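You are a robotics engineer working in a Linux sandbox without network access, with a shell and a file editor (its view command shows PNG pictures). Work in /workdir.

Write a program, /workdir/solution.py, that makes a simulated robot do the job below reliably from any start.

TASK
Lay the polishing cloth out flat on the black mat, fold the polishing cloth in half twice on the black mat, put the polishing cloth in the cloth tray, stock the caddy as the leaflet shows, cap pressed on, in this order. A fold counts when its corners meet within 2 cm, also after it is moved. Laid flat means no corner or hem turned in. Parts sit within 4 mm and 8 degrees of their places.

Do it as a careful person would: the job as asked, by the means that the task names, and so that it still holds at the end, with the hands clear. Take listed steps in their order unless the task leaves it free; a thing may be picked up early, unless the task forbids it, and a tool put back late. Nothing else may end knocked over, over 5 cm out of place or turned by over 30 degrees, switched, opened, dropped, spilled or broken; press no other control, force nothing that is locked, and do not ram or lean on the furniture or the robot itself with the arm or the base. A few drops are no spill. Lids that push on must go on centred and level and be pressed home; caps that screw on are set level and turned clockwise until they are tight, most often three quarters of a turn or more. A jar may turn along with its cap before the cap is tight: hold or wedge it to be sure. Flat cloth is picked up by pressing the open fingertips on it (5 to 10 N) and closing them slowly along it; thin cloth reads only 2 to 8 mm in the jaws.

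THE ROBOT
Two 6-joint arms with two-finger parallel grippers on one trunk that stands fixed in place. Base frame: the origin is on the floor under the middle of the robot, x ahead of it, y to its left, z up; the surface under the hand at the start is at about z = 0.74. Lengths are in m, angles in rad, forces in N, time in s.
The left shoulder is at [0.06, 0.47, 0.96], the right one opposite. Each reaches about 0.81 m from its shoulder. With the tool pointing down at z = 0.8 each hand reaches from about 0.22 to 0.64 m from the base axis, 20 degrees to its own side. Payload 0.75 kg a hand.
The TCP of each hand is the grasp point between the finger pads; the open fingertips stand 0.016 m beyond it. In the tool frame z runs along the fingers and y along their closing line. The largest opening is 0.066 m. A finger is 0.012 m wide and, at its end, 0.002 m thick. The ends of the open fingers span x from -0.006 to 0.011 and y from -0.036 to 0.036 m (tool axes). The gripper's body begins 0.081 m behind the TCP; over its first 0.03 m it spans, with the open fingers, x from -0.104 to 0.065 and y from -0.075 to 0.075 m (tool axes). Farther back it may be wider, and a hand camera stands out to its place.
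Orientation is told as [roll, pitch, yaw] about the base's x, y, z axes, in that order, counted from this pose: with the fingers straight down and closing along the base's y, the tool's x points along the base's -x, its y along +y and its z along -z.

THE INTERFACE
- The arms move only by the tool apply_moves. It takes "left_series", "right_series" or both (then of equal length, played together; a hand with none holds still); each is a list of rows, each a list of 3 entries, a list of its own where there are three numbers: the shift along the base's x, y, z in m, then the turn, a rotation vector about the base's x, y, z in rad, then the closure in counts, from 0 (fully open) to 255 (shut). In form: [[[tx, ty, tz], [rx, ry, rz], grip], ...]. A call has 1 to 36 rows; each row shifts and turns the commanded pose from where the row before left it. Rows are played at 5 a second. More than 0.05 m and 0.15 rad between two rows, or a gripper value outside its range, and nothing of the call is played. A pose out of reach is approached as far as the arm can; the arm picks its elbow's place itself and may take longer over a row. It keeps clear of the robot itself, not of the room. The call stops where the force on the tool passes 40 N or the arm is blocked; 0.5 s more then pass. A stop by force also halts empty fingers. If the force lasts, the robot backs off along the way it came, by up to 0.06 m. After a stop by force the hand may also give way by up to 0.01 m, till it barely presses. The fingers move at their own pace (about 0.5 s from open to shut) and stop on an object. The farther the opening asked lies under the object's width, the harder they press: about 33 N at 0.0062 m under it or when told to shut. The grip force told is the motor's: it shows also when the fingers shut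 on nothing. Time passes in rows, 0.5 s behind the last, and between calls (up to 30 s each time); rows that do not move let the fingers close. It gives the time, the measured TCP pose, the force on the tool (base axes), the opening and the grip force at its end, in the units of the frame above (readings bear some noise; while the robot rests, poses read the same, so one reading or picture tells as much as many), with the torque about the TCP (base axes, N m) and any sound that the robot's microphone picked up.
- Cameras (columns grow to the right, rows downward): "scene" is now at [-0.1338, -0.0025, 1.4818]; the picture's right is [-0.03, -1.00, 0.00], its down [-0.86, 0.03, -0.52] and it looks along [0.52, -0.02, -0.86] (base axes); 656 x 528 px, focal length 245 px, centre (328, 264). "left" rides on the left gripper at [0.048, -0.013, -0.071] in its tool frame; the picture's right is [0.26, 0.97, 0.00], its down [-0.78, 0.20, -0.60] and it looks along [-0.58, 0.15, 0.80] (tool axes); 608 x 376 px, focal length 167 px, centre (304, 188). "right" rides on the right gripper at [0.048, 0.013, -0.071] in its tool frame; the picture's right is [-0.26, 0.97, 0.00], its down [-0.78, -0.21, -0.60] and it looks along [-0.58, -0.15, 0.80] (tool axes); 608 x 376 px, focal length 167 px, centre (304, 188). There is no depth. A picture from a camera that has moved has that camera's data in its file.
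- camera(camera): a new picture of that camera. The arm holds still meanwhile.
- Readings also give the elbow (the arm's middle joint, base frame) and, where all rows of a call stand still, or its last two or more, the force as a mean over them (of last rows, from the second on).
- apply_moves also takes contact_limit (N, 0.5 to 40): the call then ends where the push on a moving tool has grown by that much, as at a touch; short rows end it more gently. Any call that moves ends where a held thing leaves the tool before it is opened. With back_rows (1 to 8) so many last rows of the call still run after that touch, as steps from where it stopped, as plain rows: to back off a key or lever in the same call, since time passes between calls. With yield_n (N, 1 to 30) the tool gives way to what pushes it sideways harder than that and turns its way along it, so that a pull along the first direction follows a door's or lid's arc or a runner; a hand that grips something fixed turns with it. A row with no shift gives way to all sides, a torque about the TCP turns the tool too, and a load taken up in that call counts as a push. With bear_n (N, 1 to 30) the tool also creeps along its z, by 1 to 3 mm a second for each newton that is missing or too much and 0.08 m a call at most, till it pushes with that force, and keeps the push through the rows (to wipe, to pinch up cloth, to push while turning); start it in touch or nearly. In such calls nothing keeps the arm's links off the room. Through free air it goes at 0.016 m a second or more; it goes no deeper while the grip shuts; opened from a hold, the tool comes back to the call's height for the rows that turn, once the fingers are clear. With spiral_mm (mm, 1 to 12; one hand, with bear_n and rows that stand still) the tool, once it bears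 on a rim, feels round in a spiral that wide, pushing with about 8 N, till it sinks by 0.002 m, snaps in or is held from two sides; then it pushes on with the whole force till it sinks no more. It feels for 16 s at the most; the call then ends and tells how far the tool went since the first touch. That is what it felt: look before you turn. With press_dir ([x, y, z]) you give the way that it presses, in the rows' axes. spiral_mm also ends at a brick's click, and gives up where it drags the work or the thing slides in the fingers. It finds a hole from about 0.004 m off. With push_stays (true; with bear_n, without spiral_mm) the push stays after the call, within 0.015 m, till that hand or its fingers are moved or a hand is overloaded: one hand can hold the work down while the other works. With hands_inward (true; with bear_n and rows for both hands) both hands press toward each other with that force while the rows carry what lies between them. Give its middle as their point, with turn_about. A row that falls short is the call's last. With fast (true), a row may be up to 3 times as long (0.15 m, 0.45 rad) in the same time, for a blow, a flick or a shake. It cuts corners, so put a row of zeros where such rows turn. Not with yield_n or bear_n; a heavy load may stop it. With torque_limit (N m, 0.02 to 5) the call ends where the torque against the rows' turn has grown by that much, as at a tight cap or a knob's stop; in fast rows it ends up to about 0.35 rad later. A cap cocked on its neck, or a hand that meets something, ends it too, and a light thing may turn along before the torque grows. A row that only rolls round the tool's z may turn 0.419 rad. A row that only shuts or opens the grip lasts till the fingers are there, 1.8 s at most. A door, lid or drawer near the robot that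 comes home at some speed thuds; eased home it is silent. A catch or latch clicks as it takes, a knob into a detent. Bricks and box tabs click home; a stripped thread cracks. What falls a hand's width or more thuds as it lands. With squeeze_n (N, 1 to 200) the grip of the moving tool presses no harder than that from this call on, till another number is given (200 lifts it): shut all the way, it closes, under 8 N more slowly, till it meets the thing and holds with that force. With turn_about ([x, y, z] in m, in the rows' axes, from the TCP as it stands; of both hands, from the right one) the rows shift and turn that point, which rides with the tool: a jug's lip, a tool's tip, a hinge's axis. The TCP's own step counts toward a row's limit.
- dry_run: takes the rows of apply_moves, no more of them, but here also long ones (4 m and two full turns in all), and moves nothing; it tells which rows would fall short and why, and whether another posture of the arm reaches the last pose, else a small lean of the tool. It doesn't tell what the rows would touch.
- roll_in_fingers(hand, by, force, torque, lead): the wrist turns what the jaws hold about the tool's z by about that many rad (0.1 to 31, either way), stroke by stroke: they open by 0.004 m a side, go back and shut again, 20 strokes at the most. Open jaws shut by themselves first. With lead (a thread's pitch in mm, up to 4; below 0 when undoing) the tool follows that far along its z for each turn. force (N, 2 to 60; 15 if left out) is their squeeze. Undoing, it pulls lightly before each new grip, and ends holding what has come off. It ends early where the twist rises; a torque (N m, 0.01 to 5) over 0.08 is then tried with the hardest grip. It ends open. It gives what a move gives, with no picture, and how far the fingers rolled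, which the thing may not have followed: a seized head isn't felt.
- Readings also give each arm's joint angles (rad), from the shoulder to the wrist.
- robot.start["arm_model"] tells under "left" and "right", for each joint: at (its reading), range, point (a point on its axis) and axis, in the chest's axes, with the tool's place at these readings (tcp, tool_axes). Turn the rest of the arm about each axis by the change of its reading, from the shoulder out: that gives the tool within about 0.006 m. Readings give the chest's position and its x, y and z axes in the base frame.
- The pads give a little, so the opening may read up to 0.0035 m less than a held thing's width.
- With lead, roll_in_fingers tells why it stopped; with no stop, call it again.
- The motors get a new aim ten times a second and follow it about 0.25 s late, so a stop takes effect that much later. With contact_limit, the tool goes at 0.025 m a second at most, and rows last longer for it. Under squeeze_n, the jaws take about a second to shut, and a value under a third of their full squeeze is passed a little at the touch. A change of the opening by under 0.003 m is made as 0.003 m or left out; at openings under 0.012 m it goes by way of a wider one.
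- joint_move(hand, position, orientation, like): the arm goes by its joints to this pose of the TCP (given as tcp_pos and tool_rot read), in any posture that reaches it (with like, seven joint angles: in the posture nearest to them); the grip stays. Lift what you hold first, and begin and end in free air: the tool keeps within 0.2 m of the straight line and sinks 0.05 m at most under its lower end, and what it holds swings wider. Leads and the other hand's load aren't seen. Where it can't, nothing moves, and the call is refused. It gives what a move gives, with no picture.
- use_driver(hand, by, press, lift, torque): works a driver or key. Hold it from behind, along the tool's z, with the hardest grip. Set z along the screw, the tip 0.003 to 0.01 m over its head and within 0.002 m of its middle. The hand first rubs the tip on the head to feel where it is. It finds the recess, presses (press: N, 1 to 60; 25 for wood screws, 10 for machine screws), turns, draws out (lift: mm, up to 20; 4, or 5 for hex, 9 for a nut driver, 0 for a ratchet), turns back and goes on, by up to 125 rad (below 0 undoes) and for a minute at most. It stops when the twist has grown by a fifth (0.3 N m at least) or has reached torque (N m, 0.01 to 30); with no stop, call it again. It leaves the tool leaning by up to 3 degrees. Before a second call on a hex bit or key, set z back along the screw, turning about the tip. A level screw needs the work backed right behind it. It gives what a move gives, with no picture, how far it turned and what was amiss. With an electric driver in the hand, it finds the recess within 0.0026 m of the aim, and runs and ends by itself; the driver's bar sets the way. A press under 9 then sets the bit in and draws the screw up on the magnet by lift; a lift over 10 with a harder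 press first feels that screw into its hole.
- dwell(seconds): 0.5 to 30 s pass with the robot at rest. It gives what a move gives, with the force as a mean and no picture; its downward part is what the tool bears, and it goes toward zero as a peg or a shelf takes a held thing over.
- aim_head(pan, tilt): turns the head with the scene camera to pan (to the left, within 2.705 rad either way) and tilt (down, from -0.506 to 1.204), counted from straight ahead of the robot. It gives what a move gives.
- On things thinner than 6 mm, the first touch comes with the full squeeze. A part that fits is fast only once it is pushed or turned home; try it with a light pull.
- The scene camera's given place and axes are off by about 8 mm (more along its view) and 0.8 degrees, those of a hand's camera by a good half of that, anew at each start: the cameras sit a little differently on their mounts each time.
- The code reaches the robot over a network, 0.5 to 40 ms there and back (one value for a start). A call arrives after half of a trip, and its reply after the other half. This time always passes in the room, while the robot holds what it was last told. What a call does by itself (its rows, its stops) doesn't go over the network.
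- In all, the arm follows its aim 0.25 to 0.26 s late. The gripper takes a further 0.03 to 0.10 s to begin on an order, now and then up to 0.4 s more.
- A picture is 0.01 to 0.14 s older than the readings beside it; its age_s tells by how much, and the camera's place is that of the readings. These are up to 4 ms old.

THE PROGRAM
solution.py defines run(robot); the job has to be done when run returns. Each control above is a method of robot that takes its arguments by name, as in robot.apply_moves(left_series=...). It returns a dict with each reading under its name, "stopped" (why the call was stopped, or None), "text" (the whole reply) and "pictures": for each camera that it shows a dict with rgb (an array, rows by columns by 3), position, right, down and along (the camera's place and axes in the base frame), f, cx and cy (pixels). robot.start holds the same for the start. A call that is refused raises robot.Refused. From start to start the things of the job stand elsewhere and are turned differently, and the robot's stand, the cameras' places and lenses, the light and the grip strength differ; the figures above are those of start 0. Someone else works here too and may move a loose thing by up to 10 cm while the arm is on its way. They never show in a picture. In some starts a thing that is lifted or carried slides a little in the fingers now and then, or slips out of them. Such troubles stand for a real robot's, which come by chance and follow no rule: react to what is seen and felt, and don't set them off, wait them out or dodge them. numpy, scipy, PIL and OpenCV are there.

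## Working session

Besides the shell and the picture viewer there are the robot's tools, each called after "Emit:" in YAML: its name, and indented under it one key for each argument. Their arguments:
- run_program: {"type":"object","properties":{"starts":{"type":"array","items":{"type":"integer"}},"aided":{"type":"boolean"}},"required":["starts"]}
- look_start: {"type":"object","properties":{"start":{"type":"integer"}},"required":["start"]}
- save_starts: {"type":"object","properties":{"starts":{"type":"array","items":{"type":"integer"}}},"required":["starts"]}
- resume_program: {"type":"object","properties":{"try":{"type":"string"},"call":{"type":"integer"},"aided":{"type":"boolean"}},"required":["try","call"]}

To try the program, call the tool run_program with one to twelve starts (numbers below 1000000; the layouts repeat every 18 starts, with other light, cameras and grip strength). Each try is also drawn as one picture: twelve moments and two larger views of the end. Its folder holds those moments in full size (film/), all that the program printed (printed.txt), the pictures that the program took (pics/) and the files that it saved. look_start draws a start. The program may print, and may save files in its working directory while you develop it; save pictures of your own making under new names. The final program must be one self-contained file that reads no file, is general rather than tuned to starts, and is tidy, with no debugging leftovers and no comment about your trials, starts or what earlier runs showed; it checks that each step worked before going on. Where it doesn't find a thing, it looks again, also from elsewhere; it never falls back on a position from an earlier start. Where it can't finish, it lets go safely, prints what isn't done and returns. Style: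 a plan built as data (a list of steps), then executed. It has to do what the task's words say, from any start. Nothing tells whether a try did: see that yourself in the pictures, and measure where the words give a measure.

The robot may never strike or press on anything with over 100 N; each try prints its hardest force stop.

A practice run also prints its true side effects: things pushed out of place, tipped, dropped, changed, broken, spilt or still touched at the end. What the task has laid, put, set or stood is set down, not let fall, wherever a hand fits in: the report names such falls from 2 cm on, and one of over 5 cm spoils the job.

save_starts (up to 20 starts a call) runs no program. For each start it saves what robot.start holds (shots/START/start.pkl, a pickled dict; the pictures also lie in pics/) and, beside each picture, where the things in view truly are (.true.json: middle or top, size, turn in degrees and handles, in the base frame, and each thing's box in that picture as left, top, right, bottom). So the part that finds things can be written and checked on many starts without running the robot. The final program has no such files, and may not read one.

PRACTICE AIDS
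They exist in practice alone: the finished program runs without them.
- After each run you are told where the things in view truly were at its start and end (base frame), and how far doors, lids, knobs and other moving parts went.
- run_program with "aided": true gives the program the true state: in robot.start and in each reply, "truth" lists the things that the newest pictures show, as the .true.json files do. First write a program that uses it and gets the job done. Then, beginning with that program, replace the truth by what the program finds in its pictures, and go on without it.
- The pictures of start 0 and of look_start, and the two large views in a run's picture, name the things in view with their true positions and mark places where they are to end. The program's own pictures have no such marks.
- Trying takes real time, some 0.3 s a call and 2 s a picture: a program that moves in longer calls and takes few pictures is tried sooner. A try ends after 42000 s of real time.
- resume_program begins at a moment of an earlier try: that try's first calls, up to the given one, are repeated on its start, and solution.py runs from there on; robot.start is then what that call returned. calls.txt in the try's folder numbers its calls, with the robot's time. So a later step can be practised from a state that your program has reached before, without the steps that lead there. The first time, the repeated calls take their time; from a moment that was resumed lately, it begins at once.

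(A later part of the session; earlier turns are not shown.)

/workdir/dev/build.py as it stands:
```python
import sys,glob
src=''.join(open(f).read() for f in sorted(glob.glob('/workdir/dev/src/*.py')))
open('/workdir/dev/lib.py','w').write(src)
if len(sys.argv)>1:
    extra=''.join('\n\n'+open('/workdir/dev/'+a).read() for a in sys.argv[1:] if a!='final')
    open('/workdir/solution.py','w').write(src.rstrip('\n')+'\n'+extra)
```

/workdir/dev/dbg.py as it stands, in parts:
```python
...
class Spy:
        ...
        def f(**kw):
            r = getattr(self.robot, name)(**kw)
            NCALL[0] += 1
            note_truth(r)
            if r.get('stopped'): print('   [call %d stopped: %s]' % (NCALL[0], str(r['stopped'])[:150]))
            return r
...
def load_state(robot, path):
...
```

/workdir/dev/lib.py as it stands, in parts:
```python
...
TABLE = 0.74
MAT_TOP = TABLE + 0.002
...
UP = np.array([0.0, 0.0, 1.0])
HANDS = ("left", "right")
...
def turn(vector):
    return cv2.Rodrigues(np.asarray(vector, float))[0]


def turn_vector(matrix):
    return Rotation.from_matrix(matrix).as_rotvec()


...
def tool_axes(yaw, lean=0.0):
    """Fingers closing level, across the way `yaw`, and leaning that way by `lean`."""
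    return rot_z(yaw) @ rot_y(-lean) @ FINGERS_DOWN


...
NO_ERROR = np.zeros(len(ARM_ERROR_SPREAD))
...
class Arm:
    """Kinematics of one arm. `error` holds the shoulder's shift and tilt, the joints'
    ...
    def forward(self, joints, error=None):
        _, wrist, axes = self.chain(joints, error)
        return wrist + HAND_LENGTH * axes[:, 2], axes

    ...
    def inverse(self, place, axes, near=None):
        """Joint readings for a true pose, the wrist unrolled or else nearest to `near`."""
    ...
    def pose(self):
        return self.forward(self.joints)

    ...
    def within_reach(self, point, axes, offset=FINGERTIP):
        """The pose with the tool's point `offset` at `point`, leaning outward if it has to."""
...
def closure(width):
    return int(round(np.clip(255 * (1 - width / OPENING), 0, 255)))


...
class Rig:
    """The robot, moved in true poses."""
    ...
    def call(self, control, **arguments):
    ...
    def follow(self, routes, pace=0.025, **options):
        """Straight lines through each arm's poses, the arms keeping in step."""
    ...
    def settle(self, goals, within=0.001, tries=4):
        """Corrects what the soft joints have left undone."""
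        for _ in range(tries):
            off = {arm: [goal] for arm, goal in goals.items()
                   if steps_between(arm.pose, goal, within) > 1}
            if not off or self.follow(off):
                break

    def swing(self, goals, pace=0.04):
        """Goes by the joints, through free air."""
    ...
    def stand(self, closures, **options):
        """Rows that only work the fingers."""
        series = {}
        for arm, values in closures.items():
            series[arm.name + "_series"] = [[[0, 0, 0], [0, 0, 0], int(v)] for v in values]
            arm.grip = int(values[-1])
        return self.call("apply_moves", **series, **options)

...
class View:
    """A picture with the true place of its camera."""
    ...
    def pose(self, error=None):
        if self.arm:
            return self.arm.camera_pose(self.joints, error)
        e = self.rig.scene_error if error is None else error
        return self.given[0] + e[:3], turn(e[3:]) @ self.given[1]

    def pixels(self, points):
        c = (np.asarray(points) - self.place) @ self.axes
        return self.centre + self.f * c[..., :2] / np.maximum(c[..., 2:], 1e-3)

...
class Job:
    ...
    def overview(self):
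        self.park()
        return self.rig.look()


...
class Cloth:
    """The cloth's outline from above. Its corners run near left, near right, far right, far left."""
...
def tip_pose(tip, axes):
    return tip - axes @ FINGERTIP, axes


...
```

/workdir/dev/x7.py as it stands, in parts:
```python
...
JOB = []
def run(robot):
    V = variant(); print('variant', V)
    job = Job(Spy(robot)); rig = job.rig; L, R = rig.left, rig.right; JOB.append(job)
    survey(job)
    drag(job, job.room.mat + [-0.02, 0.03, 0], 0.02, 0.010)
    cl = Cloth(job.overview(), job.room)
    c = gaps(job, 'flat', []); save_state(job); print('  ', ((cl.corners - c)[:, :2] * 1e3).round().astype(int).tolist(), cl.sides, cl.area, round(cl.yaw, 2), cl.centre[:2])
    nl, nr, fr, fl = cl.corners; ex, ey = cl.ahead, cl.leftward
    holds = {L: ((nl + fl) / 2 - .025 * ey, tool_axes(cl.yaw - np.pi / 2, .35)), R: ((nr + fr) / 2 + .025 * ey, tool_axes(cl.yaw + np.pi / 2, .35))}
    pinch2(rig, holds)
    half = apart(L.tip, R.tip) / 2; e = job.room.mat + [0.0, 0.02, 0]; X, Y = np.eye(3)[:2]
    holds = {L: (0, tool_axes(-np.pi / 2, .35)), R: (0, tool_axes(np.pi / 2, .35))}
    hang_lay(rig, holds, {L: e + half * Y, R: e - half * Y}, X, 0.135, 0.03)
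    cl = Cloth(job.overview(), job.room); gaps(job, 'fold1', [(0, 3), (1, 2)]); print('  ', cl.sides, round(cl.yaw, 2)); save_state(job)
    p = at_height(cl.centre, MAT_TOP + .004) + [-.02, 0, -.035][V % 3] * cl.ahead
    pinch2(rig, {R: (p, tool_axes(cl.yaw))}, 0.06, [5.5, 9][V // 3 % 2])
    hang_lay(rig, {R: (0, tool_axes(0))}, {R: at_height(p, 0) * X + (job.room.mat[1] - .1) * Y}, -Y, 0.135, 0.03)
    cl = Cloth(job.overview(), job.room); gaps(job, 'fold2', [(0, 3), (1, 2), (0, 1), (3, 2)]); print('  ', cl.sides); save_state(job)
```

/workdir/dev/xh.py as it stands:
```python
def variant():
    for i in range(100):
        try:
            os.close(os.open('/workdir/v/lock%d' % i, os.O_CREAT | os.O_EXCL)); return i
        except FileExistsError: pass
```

Emit:
run_program:
  starts: [1,3,5,6,8,12]
  aided: true

```text
start 1: the program ran to its end; ended at 126 s after 71 calls; force stops 0; side effects: none; picture: runs/009_start1/film.png
truly, at the start (base frame, m): polishing cloth middle [0.363, 0.262, 0.742], its own corners [[0.219, 0.43, 0.741], [0.197, 0.129, 0.738], [0.5, 0.102, 0.744], [0.522, 0.401, 0.741]], 100% lying open; black mat top [0.455, -0.05, 0.742], turned -90.0 degrees; cloth tray top [0.397, -0.404, 0.744], turned -90.0 degrees; cleaning caddy middle [0.551, 0.267, 0.756], turned -114.0 degrees; dropper bottle middle [0.555, -0.472, 0.78], turned 18.0 degrees; dust blower middle [0.697, -0.512, 0.797], turned 58.0 degrees; swab tube middle [0.541, -0.601, 0.78], turned 134.0 degrees; dropper cap middle [0.569, -0.357, 0.75], turned -67.0 degrees; cloth tray middle [0.397, -0.404, 0.752], turned -90.0 degrees
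truly, at the end (base frame, m): polishing cloth middle [0.372, -0.134, 0.751], its own corners [[0.256, -0.004, 0.743], [0.322, -0.184, 0.76], [0.321, -0.189, 0.766], [0.483, -0.135, 0.743]], 41% lying open; black mat top [0.455, -0.05, 0.742], turned -90.0 degrees; cloth tray top [0.397, -0.404, 0.744], turned -90.0 degrees; cleaning caddy middle [0.551, 0.267, 0.756], turned -114.0 degrees; dropper bottle middle [0.555, -0.472, 0.78], turned 18.0 degrees; dust blower middle [0.697, -0.512, 0.797], turned 58.0 degrees; swab tube middle [0.541, -0.601, 0.78], turned 134.0 degrees; dropper cap middle [0.569, -0.357, 0.75], turned -67.0 degrees; cloth tray middle [0.397, -0.404, 0.752], turned -90.0 degrees
variant 4
  pinch [('r', 0.0021, [4, 6, 7])]
flat 45 1.0 0.748 []
   [[-1, -3], [-1, 2], [1, 2], [-2, -1]] [0.3156 0.3064] 0.088666 -0.11 [ 0.4334 -0.0231]
  pinch [('l', 0.0, [4, -6, 3]), ('r', 0.0027, [3, 4, 4])]
  hung [0.0, 0.0027]  53 0.43 0.91 [[-205, 168, 0], [49, 13, -7], [-20, 194, -32]]
fold1 58 0.41 0.789 [[-211, 162, 0], [1, 2, -11]]
   [0.1734 0.2685] 0.4
  pinch [('r', 0.0011, [7, 9, 0])]
  hung [0.0004]  66 0.4 0.785 [[-220, 148, 0], [1, 3, -11], [-60, 188, -18]]
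fold2 71 0.41 0.787 [[-227, 131, 0], [1, 5, -6], [-66, 180, -17], [162, 54, -23]]
   [0.1854 0.2574]

start 3: the program crashed; ended at 46 s after 38 calls; force stops 0; side effects: none; picture: runs/009_start3/film.png
truly, at the start (base frame, m): polishing cloth middle [0.396, 0.272, 0.743], its own corners [[0.224, 0.409, 0.741], [0.261, 0.109, 0.743], [0.56, 0.15, 0.751], [0.527, 0.436, 0.741]], 100% lying open; black mat top [0.455, -0.05, 0.742], turned -90.0 degrees; cloth tray top [0.388, -0.415, 0.744], turned -90.0 degrees; cleaning caddy middle [0.555, 0.283, 0.756], turned -100.0 degrees; dropper bottle middle [0.709, -0.347, 0.78], turned -117.0 degrees; dust blower middle [0.411, -0.589, 0.797], turned 131.0 degrees; swab tube middle [0.656, -0.523, 0.78], turned -160.0 degrees; dropper cap middle [0.55, -0.29, 0.75], turned 29.0 degrees; cloth tray middle [0.388, -0.415, 0.752], turned -90.0 degrees
truly, at the end (base frame, m): polishing cloth middle [0.396, 0.272, 0.743], its own corners [[0.224, 0.409, 0.741], [0.261, 0.109, 0.743], [0.56, 0.15, 0.751], [0.527, 0.436, 0.741]], 100% lying open; black mat top [0.455, -0.05, 0.742], turned -90.0 degrees; cloth tray top [0.388, -0.415, 0.744], turned -90.0 degrees; cleaning caddy middle [0.555, 0.283, 0.756], turned -100.0 degrees; dropper bottle middle [0.709, -0.347, 0.78], turned -117.0 degrees; dust blower middle [0.411, -0.589, 0.797], turned 131.0 degrees; swab tube middle [0.656, -0.523, 0.78], turned -160.0 degrees; dropper cap middle [0.55, -0.29, 0.75], turned 29.0 degrees; leaflet middle [0.833, 0.198, 0.873], turned -92.0 degrees
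variant 3
Traceback (most recent call last):
  File "solution.py", line 809, in run
    drag(job, job.room.mat + [-0.02, 0.03, 0], 0.02, 0.010)
    ~~~~^^^^^^^^^^^^^^^^^^^^^^^^^^^^^^^^^^^^^^^^^^^^^^^^^^^
  File "solution.py", line 786, in drag
    pinch2(rig, {arm: (p, axes)}, 0.045)
    ~~~~~~^^^^^^^^^^^^^^^^^^^^^^^^^^^^^^
  File "solution.py", line 774, in pinch2
    rig.follow({arm: [pose] for arm, pose in low.items()}, 0.018)
    ~~~~~~~~~~^^^^^^^^^^^^^^^^^^^^^^^^^^^^^^^^^^^^^^^^^^^^^^^^^^^
  File "solution.py", line 275, in follow
    raise Failed(f"a place is out of the {arm.name} arm's reach")
<run_path>.Failed: a place is out of the right arm's reach

start 5: the program ran to its end; ended at 107 s after 72 calls; force stops 0; side effects: none; picture: runs/009_start5/film.png
truly, at the start (base frame, m): polishing cloth middle [0.409, 0.319, 0.741], its own corners [[0.254, 0.477, 0.741], [0.251, 0.175, 0.741], [0.555, 0.167, 0.742], [0.558, 0.467, 0.741]], 100% lying open; black mat top [0.455, -0.05, 0.742], turned -90.0 degrees; cloth tray top [0.38, -0.397, 0.744], turned -94.0 degrees; cleaning caddy middle [0.594, 0.324, 0.756], turned 98.0 degrees; dropper bottle middle [0.705, -0.269, 0.78], turned 14.0 degrees; dust blower middle [0.714, -0.375, 0.797], turned 174.0 degrees; swab tube middle [0.567, -0.531, 0.78], turned 108.0 degrees; dropper cap middle [0.612, -0.306, 0.75], turned 33.0 degrees; cloth tray middle [0.38, -0.397, 0.752], turned -94.0 degrees
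truly, at the end (base frame, m): polishing cloth middle [0.387, -0.107, 0.75], its own corners [[0.314, 0.063, 0.743], [0.302, -0.182, 0.743], [0.331, -0.171, 0.747], [0.516, -0.135, 0.743]], 47% lying open; black mat top [0.455, -0.05, 0.742], turned -90.0 degrees; cloth tray top [0.38, -0.397, 0.744], turned -94.0 degrees; cleaning caddy middle [0.594, 0.324, 0.756], turned 98.0 degrees; dropper bottle middle [0.705, -0.269, 0.78], turned 14.0 degrees; dust blower middle [0.714, -0.375, 0.797], turned 174.0 degrees; swab tube middle [0.567, -0.531, 0.78], turned 108.0 degrees; dropper cap middle [0.612, -0.306, 0.75], turned 33.0 degrees; cloth tray middle [0.38, -0.397, 0.752], turned -94.0 degrees
variant 5
  pinch [('l', 0.0023, [0, -3, 0])]
flat 46 1.0 0.757 []
   [[0, -2], [-2, 2], [3, 2], [2, -4]] [0.3044 0.311 ] 0.087173 -0.05 [ 0.4522 -0.0232]
  pinch [('l', 0.0, [5, -6, 3]), ('r', 0.0022, [5, 4, 4])]
  hung [0.0, 0.0022]  54 0.5 0.902 [[-171, 220, 0], [0, 5, -27], [62, 256, -1]]
fold1 59 0.47 0.774 [[-200, 200, 0], [-29, -9, -5]]
   [0.2162 0.2711] 0.17
  pinch [('r', 0.0, [4, 7, -1])]
  hung [0.0]  67 0.46 0.774 [[-203, 197, 0], [-29, -10, -6], [11, 243, 0]]
fold2 72 0.47 0.773 [[-203, 197, 0], [-29, -11, -4], [11, 245, 0], [185, 37, -4]]
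   [0.2183 0.2704]

start 6: the program crashed; ended at 45 s after 38 calls; force stops 0; side effects: none; picture: runs/009_start6/film.png
truly, at the start (base frame, m): polishing cloth middle [0.333, 0.284, 0.739], its own corners [[0.195, 0.444, 0.712], [0.194, 0.141, 0.707], [0.476, 0.131, 0.744], [0.481, 0.433, 0.741]], 100% lying open; black mat top [0.455, -0.05, 0.742], turned -90.0 degrees; cloth tray top [0.365, -0.395, 0.744], turned -90.0 degrees; cleaning caddy middle [0.591, 0.314, 0.756], turned 40.0 degrees; dropper bottle middle [0.611, -0.399, 0.78], turned -141.0 degrees; dust blower middle [0.501, -0.579, 0.797], turned -57.0 degrees; swab tube middle [0.602, -0.299, 0.78], turned -66.0 degrees; dropper cap middle [0.647, -0.464, 0.75], turned -48.0 degrees; cloth tray middle [0.365, -0.395, 0.752], turned -90.0 degrees
truly, at the end (base frame, m): polishing cloth middle [0.333, 0.284, 0.739], its own corners [[0.195, 0.444, 0.712], [0.194, 0.141, 0.707], [0.476, 0.131, 0.744], [0.481, 0.433, 0.741]], 100% lying open; black mat top [0.455, -0.05, 0.742], turned -90.0 degrees; cloth tray top [0.365, -0.395, 0.744], turned -90.0 degrees; cleaning caddy middle [0.591, 0.314, 0.756], turned 40.0 degrees; dropper bottle middle [0.611, -0.399, 0.78], turned -141.0 degrees; dust blower middle [0.501, -0.579, 0.797], turned -57.0 degrees; swab tube middle [0.602, -0.299, 0.78], turned -66.0 degrees; dropper cap middle [0.647, -0.464, 0.75], turned -48.0 degrees
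variant 1
Traceback (most recent call last):
  File "solution.py", line 809, in run
    drag(job, job.room.mat + [-0.02, 0.03, 0], 0.02, 0.010)
    ~~~~^^^^^^^^^^^^^^^^^^^^^^^^^^^^^^^^^^^^^^^^^^^^^^^^^^^
  File "solution.py", line 786, in drag
    pinch2(rig, {arm: (p, axes)}, 0.045)
    ~~~~~~^^^^^^^^^^^^^^^^^^^^^^^^^^^^^^
  File "solution.py", line 774, in pinch2
    rig.follow({arm: [pose] for arm, pose in low.items()}, 0.018)
    ~~~~~~~~~~^^^^^^^^^^^^^^^^^^^^^^^^^^^^^^^^^^^^^^^^^^^^^^^^^^^
  File "solution.py", line 275, in follow
    raise Failed(f"a place is out of the {arm.name} arm's reach")
<run_path>.Failed: a place is out of the right arm's reach

start 8: the program crashed; ended at 50 s after 42 calls; force stops 0; side effects: lens cloth is still touched; picture: runs/009_start8/film.png
truly, at the start (base frame, m): polishing cloth middle [0.363, 0.347, 0.741], its own corners [[0.224, 0.52, 0.741], [0.193, 0.219, 0.736], [0.493, 0.181, 0.742], [0.525, 0.482, 0.741]], 100% lying open; black mat top [0.455, -0.05, 0.742], turned -90.0 degrees; cloth tray top [0.375, -0.396, 0.744], turned -87.0 degrees; cleaning caddy middle [0.609, 0.339, 0.756], turned 52.0 degrees; dropper bottle middle [0.566, -0.418, 0.78], turned 56.0 degrees; dust blower middle [0.505, -0.565, 0.797], turned -72.0 degrees; swab tube middle [0.727, -0.376, 0.78], turned 8.0 degrees; dropper cap middle [0.556, -0.346, 0.75], turned 36.0 degrees; cloth tray middle [0.375, -0.396, 0.752], turned -87.0 degrees
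truly, at the end (base frame, m): polishing cloth middle [0.367, 0.339, 0.741], its own corners [[0.225, 0.506, 0.741], [0.211, 0.204, 0.741], [0.473, 0.175, 0.742], [0.527, 0.472, 0.741]], 98% lying open; black mat top [0.455, -0.05, 0.742], turned -90.0 degrees; cloth tray top [0.375, -0.396, 0.744], turned -87.0 degrees; cleaning caddy middle [0.609, 0.339, 0.756], turned 52.0 degrees; dropper bottle middle [0.566, -0.418, 0.78], turned 56.0 degrees; dust blower middle [0.505, -0.565, 0.797], turned -72.0 degrees; swab tube middle [0.727, -0.376, 0.78], turned 8.0 degrees; dropper cap middle [0.556, -0.346, 0.75], turned 36.0 degrees; cloth tray middle [0.375, -0.396, 0.752], turned -87.0 degrees; leaflet middle [0.842, 0.198, 0.873], turned -81.0 degrees
variant 0
  pinch [('l', 0.0022, [3, -3, 0])]
Traceback (most recent call last):
  File "solution.py", line 809, in run
    drag(job, job.room.mat + [-0.02, 0.03, 0], 0.02, 0.010)
    ~~~~^^^^^^^^^^^^^^^^^^^^^^^^^^^^^^^^^^^^^^^^^^^^^^^^^^^
  File "solution.py", line 787, in drag
    carry(rig, {arm: [(arm.tip + h * UP, axes), (p + d + h * UP, axes), (p + d + .006 * UP, axes)]}, 0.02)
    ~~~~~^^^^^^^^^^^^^^^^^^^^^^^^^^^^^^^^^^^^^^^^^^^^^^^^^^^^^^^^^^^^^^^^^^^^^^^^^^^^^^^^^^^^^^^^^^^^^^^^^
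  File "solution.py", line 711, in carry
    return rig.follow({arm: [arm.within_reach(p, axes) for p, axes in route]
                             ~~~~~~~~~~~~~~~~^^^^^^^^^
  File "solution.py", line 206, in within_reach
    raise Failed(f"a place is out of the {self.name} arm's reach")
<run_path>.Failed: a place is out of the left arm's reach

start 12: the program crashed; ended at 46 s after 38 calls; force stops 0; side effects: none; picture: runs/009_start12/film.png
truly, at the start (base frame, m): polishing cloth middle [0.349, 0.283, 0.74], its own corners [[0.189, 0.424, 0.716], [0.208, 0.123, 0.741], [0.51, 0.147, 0.742], [0.481, 0.448, 0.741]], 100% lying open; black mat top [0.455, -0.1, 0.742], turned -90.0 degrees; cloth tray top [0.368, -0.452, 0.744], turned -88.0 degrees; cleaning caddy middle [0.593, 0.322, 0.756], turned -171.0 degrees; dropper bottle middle [0.646, -0.459, 0.78], turned 123.0 degrees; dust blower middle [0.528, -0.578, 0.797], turned 176.0 degrees; swab tube middle [0.45, -0.627, 0.78], turned -31.0 degrees; cloth tray middle [0.368, -0.452, 0.752], turned -88.0 degrees
truly, at the end (base frame, m): polishing cloth middle [0.349, 0.283, 0.74], its own corners [[0.189, 0.424, 0.716], [0.208, 0.123, 0.741], [0.51, 0.147, 0.742], [0.481, 0.448, 0.741]], 100% lying open; black mat top [0.455, -0.1, 0.742], turned -90.0 degrees; cloth tray top [0.368, -0.452, 0.744], turned -88.0 degrees; cleaning caddy middle [0.593, 0.322, 0.756], turned -171.0 degrees; dropper bottle middle [0.646, -0.459, 0.78], turned 123.0 degrees; dust blower middle [0.528, -0.578, 0.797], turned 176.0 degrees; swab tube middle [0.45, -0.627, 0.78], turned -31.0 degrees; dropper cap middle [0.686, -0.524, 0.75], turned -96.0 degrees
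variant 2
Traceback (most recent call last):
  File "solution.py", line 809, in run
    drag(job, job.room.mat + [-0.02, 0.03, 0], 0.02, 0.010)
    ~~~~^^^^^^^^^^^^^^^^^^^^^^^^^^^^^^^^^^^^^^^^^^^^^^^^^^^
  File "solution.py", line 786, in drag
    pinch2(rig, {arm: (p, axes)}, 0.045)
    ~~~~~~^^^^^^^^^^^^^^^^^^^^^^^^^^^^^^
  File "solution.py", line 774, in pinch2
    rig.follow({arm: [pose] for arm, pose in low.items()}, 0.018)
    ~~~~~~~~~~^^^^^^^^^^^^^^^^^^^^^^^^^^^^^^^^^^^^^^^^^^^^^^^^^^^
  File "solution.py", line 275, in follow
    raise Failed(f"a place is out of the {arm.name} arm's reach")
<run_path>.Failed: a place is out of the right arm's reach
```

```bash
cd /workdir; ls runs | tail -7; python3 dev/sheet.py 009_start5 42; cp v/a.png v/b.png; python3 dev/sheet.py 009_start1 42; python3 -c "
import cv2,numpy as np
a,b=cv2.imread('/workdir/v/a.png'),cv2.imread('/workdir/v/b.png');cv2.imwrite('/workdir/v/a.png',cv2.resize(np.vstack([a,b]),None,fx=.8,fy=.8,interpolation=cv2.INTER_AREA))"; sed -n 46,56p runs/009_start5/calls.txt
```

```text
008_start77
009_start1
009_start12
009_start3
009_start5
009_start6
009_start8
6
6
46 60.3 s camera
47 64.2 s apply_moves
48 65.3 s apply_moves
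49 66.1 s apply_moves
50 66.8 s apply_moves
51 67.5 s apply_moves
52 71.2 s apply_moves
53 75.2 s apply_moves
54 75.2 s camera
55 78.7 s apply_moves
56 79.8 s apply_moves
```

View /workdir/v/a.png

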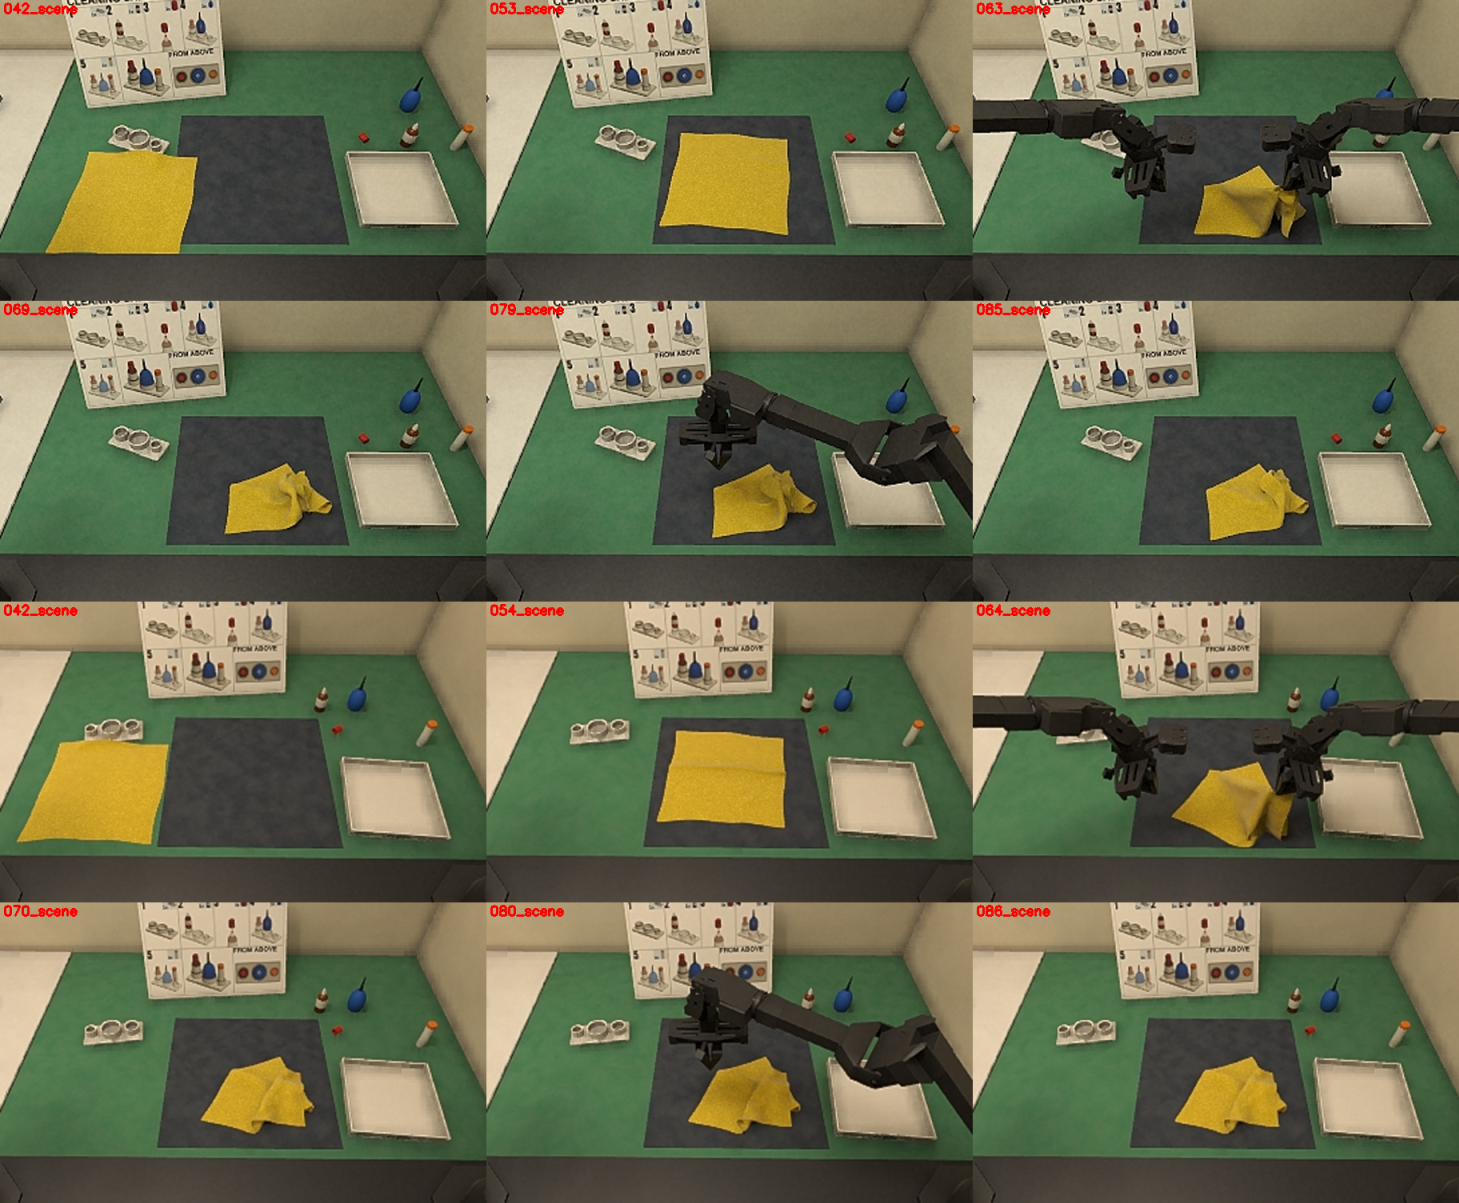

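```bash
cd /workdir
cat >> dev/dbg.py <<'E'
def run(robot):
    import traceback
    try: main(robot)
    except Exception as e:
        print('ERR', repr(e), [f'{f.name}:{f.lineno}' for f in traceback.extract_tb(e.__traceback__)][1:])
def mm(v): return (np.asarray(v) * 1e3).round().astype(int).tolist()
E
sed -i 's/^def run(robot):/def main(robot):/' dev/x7.py
cat > dev/x8.py <<'E'
def main(robot):
    job = load_state(robot, '/workdir/runs/009_start5/state46.pkl'); rig = job.rig; L, R = rig.left, rig.right
    cl = Cloth(job.overview(), job.room)
    nl, nr, fr, fl = cl.corners; ex, ey = cl.ahead, cl.leftward
    holds = {L: ((nl + fl) / 2 - .025 * ey, tool_axes(cl.yaw - np.pi / 2, .35)), R: ((nr + fr) / 2 + .025 * ey, tool_axes(cl.yaw + np.pi / 2, .35))}
    c = closure(.05)
    for arm in holds: arm.grip = c
    rig.swing({arm: arm.within_reach(p + 0.07 * UP, axes) for arm, (p, axes) in holds.items()})
    def show(tag):
        print(tag, [(a.name[0], ((a.tip - holds[a][0]) * 1e3).round(1).tolist(), np.degrees(a.pose[1][2, 1]).round(2), a.force.round(1).tolist(), round(a.width, 4)) for a in holds])
    def hover(h):
        low = {arm: tip_pose(p + h * UP, axes) for arm, (p, axes) in holds.items()}
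        rig.follow({arm: [pose] for arm, pose in low.items()}, 0.018); rig.settle(low, 0.001, 3); show('hover')
    hover(.012)
    rig.stand({a: [c] * 5 for a in holds}, bear_n=5.5, press_dir=[0, 0, -1]); show('both 5')
    hover(.012)
    rig.stand({a: [c] * 12 for a in holds}, bear_n=5.5, press_dir=[0, 0, -1]); show('both 12')
    hover(.012)
    rig.stand({L: [c] * 12}, bear_n=5.5, press_dir=[0, 0, -1]); show('left 12')
    hover(.012)
    rig.stand({a: [c] * 12 for a in holds}, bear_n=9, press_dir=[0, 0, -1]); show('both 12 9N')
    for d in (.005, .01, .015):
        hover(.008)
        rig.follow({a: [tip_pose(p - d * UP, axes)] for a, (p, axes) in holds.items()}, 0.006); show('pos %.3f' % d)
        rig.stand({a: [c] * 3 for a in holds}); show('   stay')
E
python3 dev/build.py dbg.py xh.py x8.py
```

```text
(no output)
```

Emit:
resume_program:
  try: "009_start5"
  call: 46
  aided: true

```text
start 5: the program ran to its end; ended at 103 s after 41 calls; force stops 0; side effects: lens cloth is still touched; picture: runs/010_start5/film.png
truly, at the start (base frame, m): polishing cloth middle [0.409, 0.319, 0.741], its own corners [[0.254, 0.477, 0.741], [0.251, 0.175, 0.741], [0.555, 0.167, 0.742], [0.558, 0.467, 0.741]], 100% lying open; black mat top [0.455, -0.05, 0.742], turned -90.0 degrees; cloth tray top [0.38, -0.397, 0.744], turned -94.0 degrees; cleaning caddy middle [0.594, 0.324, 0.756], turned 98.0 degrees; dropper bottle middle [0.705, -0.269, 0.78], turned 14.0 degrees; dust blower middle [0.714, -0.375, 0.797], turned 174.0 degrees; swab tube middle [0.567, -0.531, 0.78], turned 108.0 degrees; dropper cap middle [0.612, -0.306, 0.75], turned 33.0 degrees; cloth tray middle [0.38, -0.397, 0.752], turned -94.0 degrees
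truly, at the end (base frame, m): polishing cloth middle [0.437, -0.013, 0.743], its own corners [[0.288, 0.143, 0.743], [0.289, -0.16, 0.743], [0.57, -0.164, 0.744], [0.582, 0.137, 0.743]], 98% lying open; black mat top [0.455, -0.05, 0.742], turned -90.0 degrees; cloth tray top [0.38, -0.397, 0.744], turned -94.0 degrees; cleaning caddy middle [0.594, 0.324, 0.756], turned 98.0 degrees; dropper bottle middle [0.705, -0.269, 0.78], turned 14.0 degrees; dust blower middle [0.714, -0.375, 0.797], turned 174.0 degrees; swab tube middle [0.567, -0.531, 0.78], turned 108.0 degrees; cloth tray middle [0.38, -0.397, 0.752], turned -94.0 degrees; leaflet middle [0.857, 0.046, 0.873], turned -85.0 degrees
p.float64(-0.06), [2.8, -1.3, -0.5], 0.0501), ('r', [0.1, 0.5, 11.3], np.float64(-0.08), [1.9, 1.8, -0.7], 0.0501)]
both 5 [('l', [2.2, -1.6, 7.5], np.float64(0.68), [-0.1, 0.2, 0.5], 0.0501), ('r', [4.3, 2.6, 6.9], np.float64(-1.19), [-0.4, -0.5, 1.6], 0.0501)]
hover [('l', [-0.6, -1.0, 12.3], np.float64(0.04), [1.4, -0.6, -2.1], 0.0501), ('r', [0.4, 0.3, 12.5], np.float64(-0.07), [2.8, 1.1, -1.5], 0.0501)]
both 12 [('l', [4.6, -6.4, 3.7], np.float64(1.48), [-3.9, 2.8, 8.1], 0.0501), ('r', [4.6, 3.6, 3.9], np.float64(-1.05), [-2.7, -2.3, 9.4], 0.0502)]
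hover [('l', [-0.9, 1.8, 10.9], np.float64(-0.34), [-1.0, -0.2, -1.7], 0.0501), ('r', [1.1, 0.2, 12.2], np.float64(-0.03), [-0.5, -0.2, -2.2], 0.0501)]
left 12 [('l', [6.7, -4.5, 3.6], np.float64(1.51), [-4.0, 3.4, 7.5], 0.0501), ('r', [1.6, 0.9, 13.1], np.float64(-0.15), [0.7, 0.3, -2.7], 0.0501)]
hover [('l', [-0.7, 0.3, 10.7], np.float64(0.03), [0.2, 0.6, -1.3], 0.0501), ('r', [-0.5, 0.4, 11.8], np.float64(-0.19), [0.0, 0.9, -1.5], 0.0501)]
both 12 9N [('l', [6.5, -7.8, 3.8], np.float64(1.99), [-3.7, 2.9, 11.3], 0.0502), ('r', [4.5, 3.6, 3.8], np.float64(-0.87), [-3.4, -2.6, 10.2], 0.0502)]
hover [('l', [-2.4, 1.7, 3.3], np.float64(-0.55), [-0.5, 0.1, 0.2], 0.0499), ('r', [-0.5, -1.8, 5.2], np.float64(0.12), [-0.2, 0.2, -1.2], 0.0501)]
pos 0.005 [('l', [1.9, -1.6, 3.3], np.float64(0.66), [-1.9, 2.1, 8.3], 0.0501), ('r', [3.3, 1.3, 3.9], np.float64(-0.62), [-2.8, -1.6, 6.4], 0.0501)]
   stay [('l', [2.1, -1.9, 3.4], np.float64(0.66), [-2.5, 1.5, 7.6], 0.0501), ('r', [3.7, 2.2, 4.0], np.float64(-0.63), [-3.1, -2.4, 6.9], 0.0501)]
hover [('l', [0.9, -0.9, 8.9], np.float64(0.1), [3.3, -1.5, -0.8], 0.0501), ('r', [-0.6, -0.9, 7.4], np.float64(0.2), [1.9, 1.9, -1.9], 0.0501)]
pos 0.010 [('l', [4.3, -3.1, 3.1], np.float64(1.13), [-3.5, 3.4, 9.9], 0.0502), ('r', [5.7, 4.7, 3.9], np.float64(-0.81), [-3.1, -2.7, 12.3], 0.0502)]
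   stay [('l', [4.5, -3.4, 3.1], np.float64(1.18), [-3.6, 2.8, 10.1], 0.0502), ('r', [5.8, 4.8, 3.9], np.float64(-0.82), [-3.4, -3.1, 11.9], 0.0502)]
hover [('l', [0.9, 0.2, 8.2], np.float64(0.3), [3.8, -2.7, -1.6], 0.0501), ('r', [-1.2, -0.1, 6.0], np.float64(0.32), [0.4, 0.1, -2.1], 0.0501)]
pos 0.015 [('l', [5.8, -6.1, 3.1], np.float64(1.39), [-2.9, 3.1, 13.2], 0.0501), ('r', [7.4, 5.9, 3.9], np.float64(-0.97), [-5.5, -3.7, 19.7], 0.0504)]
   stay [('l', [5.9, -6.2, 3.1], np.float64(1.28), [-2.4, 3.6, 12.3], 0.0501), ('r', [7.6, 6.1, 3.9], np.float64(-0.98), [-4.6, -2.8, 20.4], 0.0504)]
```

```bash
cd /workdir; cat > dev/x8.py <<'E'
def main(robot):
    job = load_state(robot, '/workdir/runs/009_start5/state46.pkl'); rig = job.rig; L, R = rig.left, rig.right
    holds = {L: (np.array([.38, .30, TABLE]), tool_axes(-.9, .2)), R: (np.array([.36, -.22, MAT_TOP]), tool_axes(.3, 0))}
    for arm in holds: arm.grip = 255
    rig.swing({arm: arm.within_reach(p + 0.07 * UP, axes) for arm, (p, axes) in holds.items()})
    low = {arm: tip_pose(p + .004 * UP, axes) for arm, (p, axes) in holds.items()}
    rig.follow({arm: [pose] for arm, pose in low.items()}, 0.018); rig.settle(low, 0.001, 3)
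    rng = np.random.default_rng(0); log = {'left': [], 'right': []}
    base = {a: a.forward(a.joints, NO_ERROR) for a in holds}; cmd = {a: base[a] for a in holds}
    for k in range(26):
        series = {}
        for a in holds:
            d = np.r_[rng.normal(0, .005, 2), -rng.uniform(.008, .022)]; w = rng.normal(0, .04, 3)
            if k == 0: d *= 0; w *= 0
            new = base[a][0] + d, turn(w) @ base[a][1]
            row = [((new[0] - cmd[a][0]) / 2).tolist(), (turn_vector(new[1] @ cmd[a][1].T) / 2).tolist(), 255]
            series[a.name + '_series'] = [row] * 2 + [[[0, 0, 0], [0, 0, 0], 255]] * 4; cmd[a] = new
        r = rig.call('apply_moves', **series)
        for a in holds: log[a.name].append((cmd[a], a.joints.copy(), np.r_[r[a.name + '_contact_force'], r[a.name + '_torque']]))
    pickle.dump(log, open('/workdir/v/stiff.pkl', 'wb'))
E
python3 dev/build.py dbg.py xh.py x8.py
```

```text
(no output)
```

Emit:
resume_program:
  try: "009_start5"
  call: 46

```text
start 5: the program ran to its end; ended at 111 s after 32 calls; force stops 1, the hardest at 48 N; side effects: none; picture: runs/011_start5/film.png
truly, at the start (base frame, m): polishing cloth middle [0.409, 0.319, 0.741], its own corners [[0.254, 0.477, 0.741], [0.251, 0.175, 0.741], [0.555, 0.167, 0.742], [0.558, 0.467, 0.741]], 100% lying open; black mat top [0.455, -0.05, 0.742], turned -90.0 degrees; cloth tray top [0.38, -0.397, 0.744], turned -94.0 degrees; cleaning caddy middle [0.594, 0.324, 0.756], turned 98.0 degrees; dropper bottle middle [0.705, -0.269, 0.78], turned 14.0 degrees; dust blower middle [0.714, -0.375, 0.797], turned 174.0 degrees; swab tube middle [0.567, -0.531, 0.78], turned 108.0 degrees; dropper cap middle [0.612, -0.306, 0.75], turned 33.0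 degrees; cloth tray middle [0.38, -0.397, 0.752], turned -94.0 degrees
truly, at the end (base frame, m): polishing cloth middle [0.453, -0.028, 0.743], its own corners [[0.309, 0.137, 0.743], [0.297, -0.163, 0.743], [0.58, -0.189, 0.744], [0.607, 0.112, 0.743]], 100% lying open; black mat top [0.455, -0.05, 0.742], turned -90.0 degrees; cloth tray top [0.38, -0.397, 0.744], turned -94.0 degrees; cleaning caddy middle [0.594, 0.324, 0.756], turned 98.0 degrees; dropper bottle middle [0.705, -0.269, 0.78], turned 14.0 degrees; dust blower middle [0.714, -0.375, 0.797], turned 174.0 degrees; swab tube middle [0.567, -0.531, 0.78], turned 108.0 degrees; dropper cap middle [0.612, -0.306, 0.75], turned 33.0 degrees; cloth tray middle [0.38, -0.397, 0.752], turned -94.0 degrees
   [call 55 stopped: stopped in row 3 (left hand): the force on the tool passed its limit at 48 N (the readings are from after the stop); the commanded pose is now the mea]
```

```bash
cd /workdir; cat > dev/c10.py <<'E'
import sys,pickle;sys.path.insert(0,'/workdir/dev')
from lib import *
np.set_printoptions(precision=3,suppress=True,linewidth=170)
st=pickle.load(open('/workdir/shots/5/start.pkl','rb'));log=pickle.load(open('/workdir/v/stiff.pkl','rb'))
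for h in HANDS:
    a=Arm(h,st);D=[];T=[]
    for cmd,q,W in log[h]:
        qc=a.inverse(*cmd,near=q);p,r=a.forward(q)
        J=np.stack([np.r_[(a.forward(q+d)[0]-p),turn_vector(a.forward(q+d)[1]@r.T)]/1e-5 for d in 1e-5*np.eye(6)],1)
        D.append(qc-q);T.append(-J.T@W)
    D,T=np.array(D),np.array(T)
    for j in range(6):
        k,c=np.polyfit(D[:,j],T[:,j],1);print(h,j,'K %.1f c %.3f resid %.3f range dq %.4f..%.4f'%(k,c,np.std(T[:,j]-k*D[:,j]-c),D[:,j].min(),D[:,j].max()))
E
python3 dev/c10.py
```

```text
left 0 K 40.1 c -0.371 resid 0.232 range dq -0.0121..0.0253
left 1 K -15.3 c 1.140 resid 1.264 range dq 0.0005..0.0770
left 2 K 43.9 c 0.999 resid 0.562 range dq -0.0343..0.0162
left 3 K -1.4 c -0.013 resid 0.077 range dq -0.0322..0.0073
left 4 K -21.5 c -0.309 resid 0.291 range dq -0.0260..-0.0011
left 5 K 0.4 c 0.008 resid 0.024 range dq -0.0197..0.0329
right 0 K 74.2 c -0.088 resid 0.286 range dq -0.0178..0.0300
right 1 K 121.1 c -0.851 resid 1.353 range dq 0.0007..0.0498
right 2 K 182.6 c 0.916 resid 0.554 range dq -0.0329..0.0129
right 3 K 28.3 c -0.119 resid 0.214 range dq -0.0104..0.0230
right 4 K 74.2 c -2.210 resid 1.103 range dq -0.0185..0.0305
right 5 K -0.2 c 0.015 resid 0.057 range dq -0.0211..-0.0001
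```

```bash
cd /workdir; sed -i 's/for cmd,q,W in log\[h\]:/for cmd,q,W in log[h][6:]:/' dev/c10.py; cat >> dev/c10.py <<'E'
    print(np.c_[D*1e3,T][:9])
E
python3 dev/c10.py; grep -o "the commanded pose is now.\{0,200\}" -r runs/011_start5/*.txt | head -2
```

```text
left 0 K 37.7 c -0.340 resid 0.225 range dq 0.0012..0.0253
left 1 K 10.8 c -0.757 resid 0.328 range dq 0.0534..0.0751
left 2 K 81.8 c 1.961 resid 0.361 range dq -0.0342..-0.0112
left 3 K -2.3 c -0.011 resid 0.072 range dq -0.0322..0.0073
left 4 K -25.0 c -0.381 resid 0.297 range dq -0.0260..-0.0086
left 5 K 0.6 c 0.011 resid 0.022 range dq -0.0197..0.0329
[[ 12.444  73.984 -34.25    3.888 -10.027 -10.455   0.213  -0.207  -1.156  -0.021  -0.537  -0.008]
 [  5.77   60.954 -23.562 -13.318 -11.175   6.373  -0.367  -0.028   0.959   0.003   0.506   0.02 ]
 [ 25.315  64.504 -15.891 -24.994 -24.523  28.076   0.89    0.454   0.604   0.218  -0.111   0.066]
 [  1.32   59.352 -27.394 -17.334 -16.722   9.088   0.152  -0.817  -0.398   0.001  -0.086  -0.008]
 [ 10.457  75.061 -33.907   5.655 -15.686 -12.481   0.058   0.047  -0.727   0.025  -0.333   0.036]
 [  1.55   55.925 -31.739  -4.566 -11.349  -5.368   0.025  -0.635  -0.253   0.002   0.024   0.014]
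 [ 12.562  53.37  -11.195 -14.942 -26.002   7.973  -0.073  -0.252   0.36   -0.023   0.223  -0.013]
 [  1.168  74.843 -21.82    7.273 -13.481 -19.679  -0.239   0.513   0.33   -0.073   0.106  -0.041]
 [  4.78   65.644 -30.83   -1.022 -13.262 -10.64   -0.029  -0.28   -0.727  -0.026  -0.281  -0.003]]
right 0 K 75.5 c -0.097 resid 0.301 range dq -0.0178..0.0300
right 1 K 154.2 c -2.139 resid 1.319 range dq 0.0176..0.0498
right 2 K 177.3 c 0.907 resid 0.591 range dq -0.0329..0.0129
right 3 K 32.1 c -0.172 resid 0.224 range dq -0.0104..0.0230
right 4 K 102.5 c -2.735 resid 0.816 range dq -0.0098..0.0305
right 5 K 0.2 c 0.019 resid 0.063 range dq -0.0211..-0.0059
[[  8.52   44.402  -2.868  12.815  -9.751 -16.642   1.221   6.699  -0.82    0.424  -2.456   0.078]
 [ 17.257  20.16   -6.879   5.686  13.994  -6.828   0.941   1.65   -0.543   0.281  -0.85    0.017]
 [  2.105  32.936 -16.274   8.29   30.476  -9.645   0.107  -0.311  -0.739   0.02   -0.345   0.02 ]
 [  0.464  49.815  -3.902   6.79    9.505 -21.119   0.035   6.104   0.732  -0.041  -1.396  -0.06 ]
 [ -7.181  17.642   6.068   2.796  30.295  -9.351  -0.739   1.349   2.112  -0.233   0.872  -0.002]
 [  7.816  46.258 -24.168  10.878   4.155 -11.25    0.231   4.647  -2.682   0.005  -3.28   -0.015]
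 [ -5.378  18.642   2.548  12.979  23.057 -16.938  -0.298   1.722   1.46   -0.001   0.351   0.052]
 [ 25.219  41.896   6.166  11.636  14.274 -13.768   1.583   5.559   2.347   0.452  -0.306  -0.042]
 [  7.36   49.269 -19.223  22.126   8.07  -14.715   0.939   5.089  -2.38    0.457  -2.927   0.185]]
runs/011_start5/printed.txt:the commanded pose is now the mea]
```

```bash
cd /workdir; cat > dev/c11.py <<'E'
import sys,pickle;sys.path.insert(0,'/workdir/dev')
from lib import *
HB=np.array([[0,.048,-.1,.03],[0,-.048,-.1,.03],[0,0,-.105,.038],[.052,0,-.078,.022],[-.05,0,-.135,.03],[-.095,.012,-.125,.032],[-.095,-.012,-.125,.032],[0,0,-.15,.04],[0,0,-.2,.045]])
def fingers(w): return np.array([[x,s*(w/2+y),z,r] for s in(-1,1) for x,y,z,r in((.003,.001,.011,.005),(.003,.004,-.002,.007),(.002,.008,-.02,.011),(0,.013,-.042,.018),(0,.016,-.066,.022))])
out=[]
for d in ('008_start77','009_start5'):
  pass
for s in (1,4,9):
    st=pickle.load(open(f'/workdir/shots/{s}/start.pkl','rb'))
    class R: start=st
    rig=Rig(R);v=View(rig,None,st['pictures']['scene']);k=4
    im=cv2.resize(np.clip(v.rgb.astype(float)**.65*7.5,0,255).astype(np.uint8),None,fx=k,fy=k,interpolation=cv2.INTER_CUBIC)
    for a in rig.arms.values():
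        p,r=a.pose;B=np.r_[HB,fingers(.066)];c=p+B[:,:3]@r.T;px=(v.pixels(c)+.5)*k;z=(c-v.place)@v.axes[:,2]
        for (u,w),rr,zz in zip(px,B[:,3],z): cv2.circle(im,(int(u),int(w)),int(v.f*k*rr/zz),(255,0,0),1)
        u,w=px[2].astype(int);out.append(cv2.getRectSubPix(im,(460,520),(float(u),float(w))))
cv2.imwrite('/workdir/v/a.png',np.vstack([np.hstack(out[:3]),np.hstack(out[3:])])[...,::-1])
E
python3 dev/c11.py
```

```text
(no output)
```

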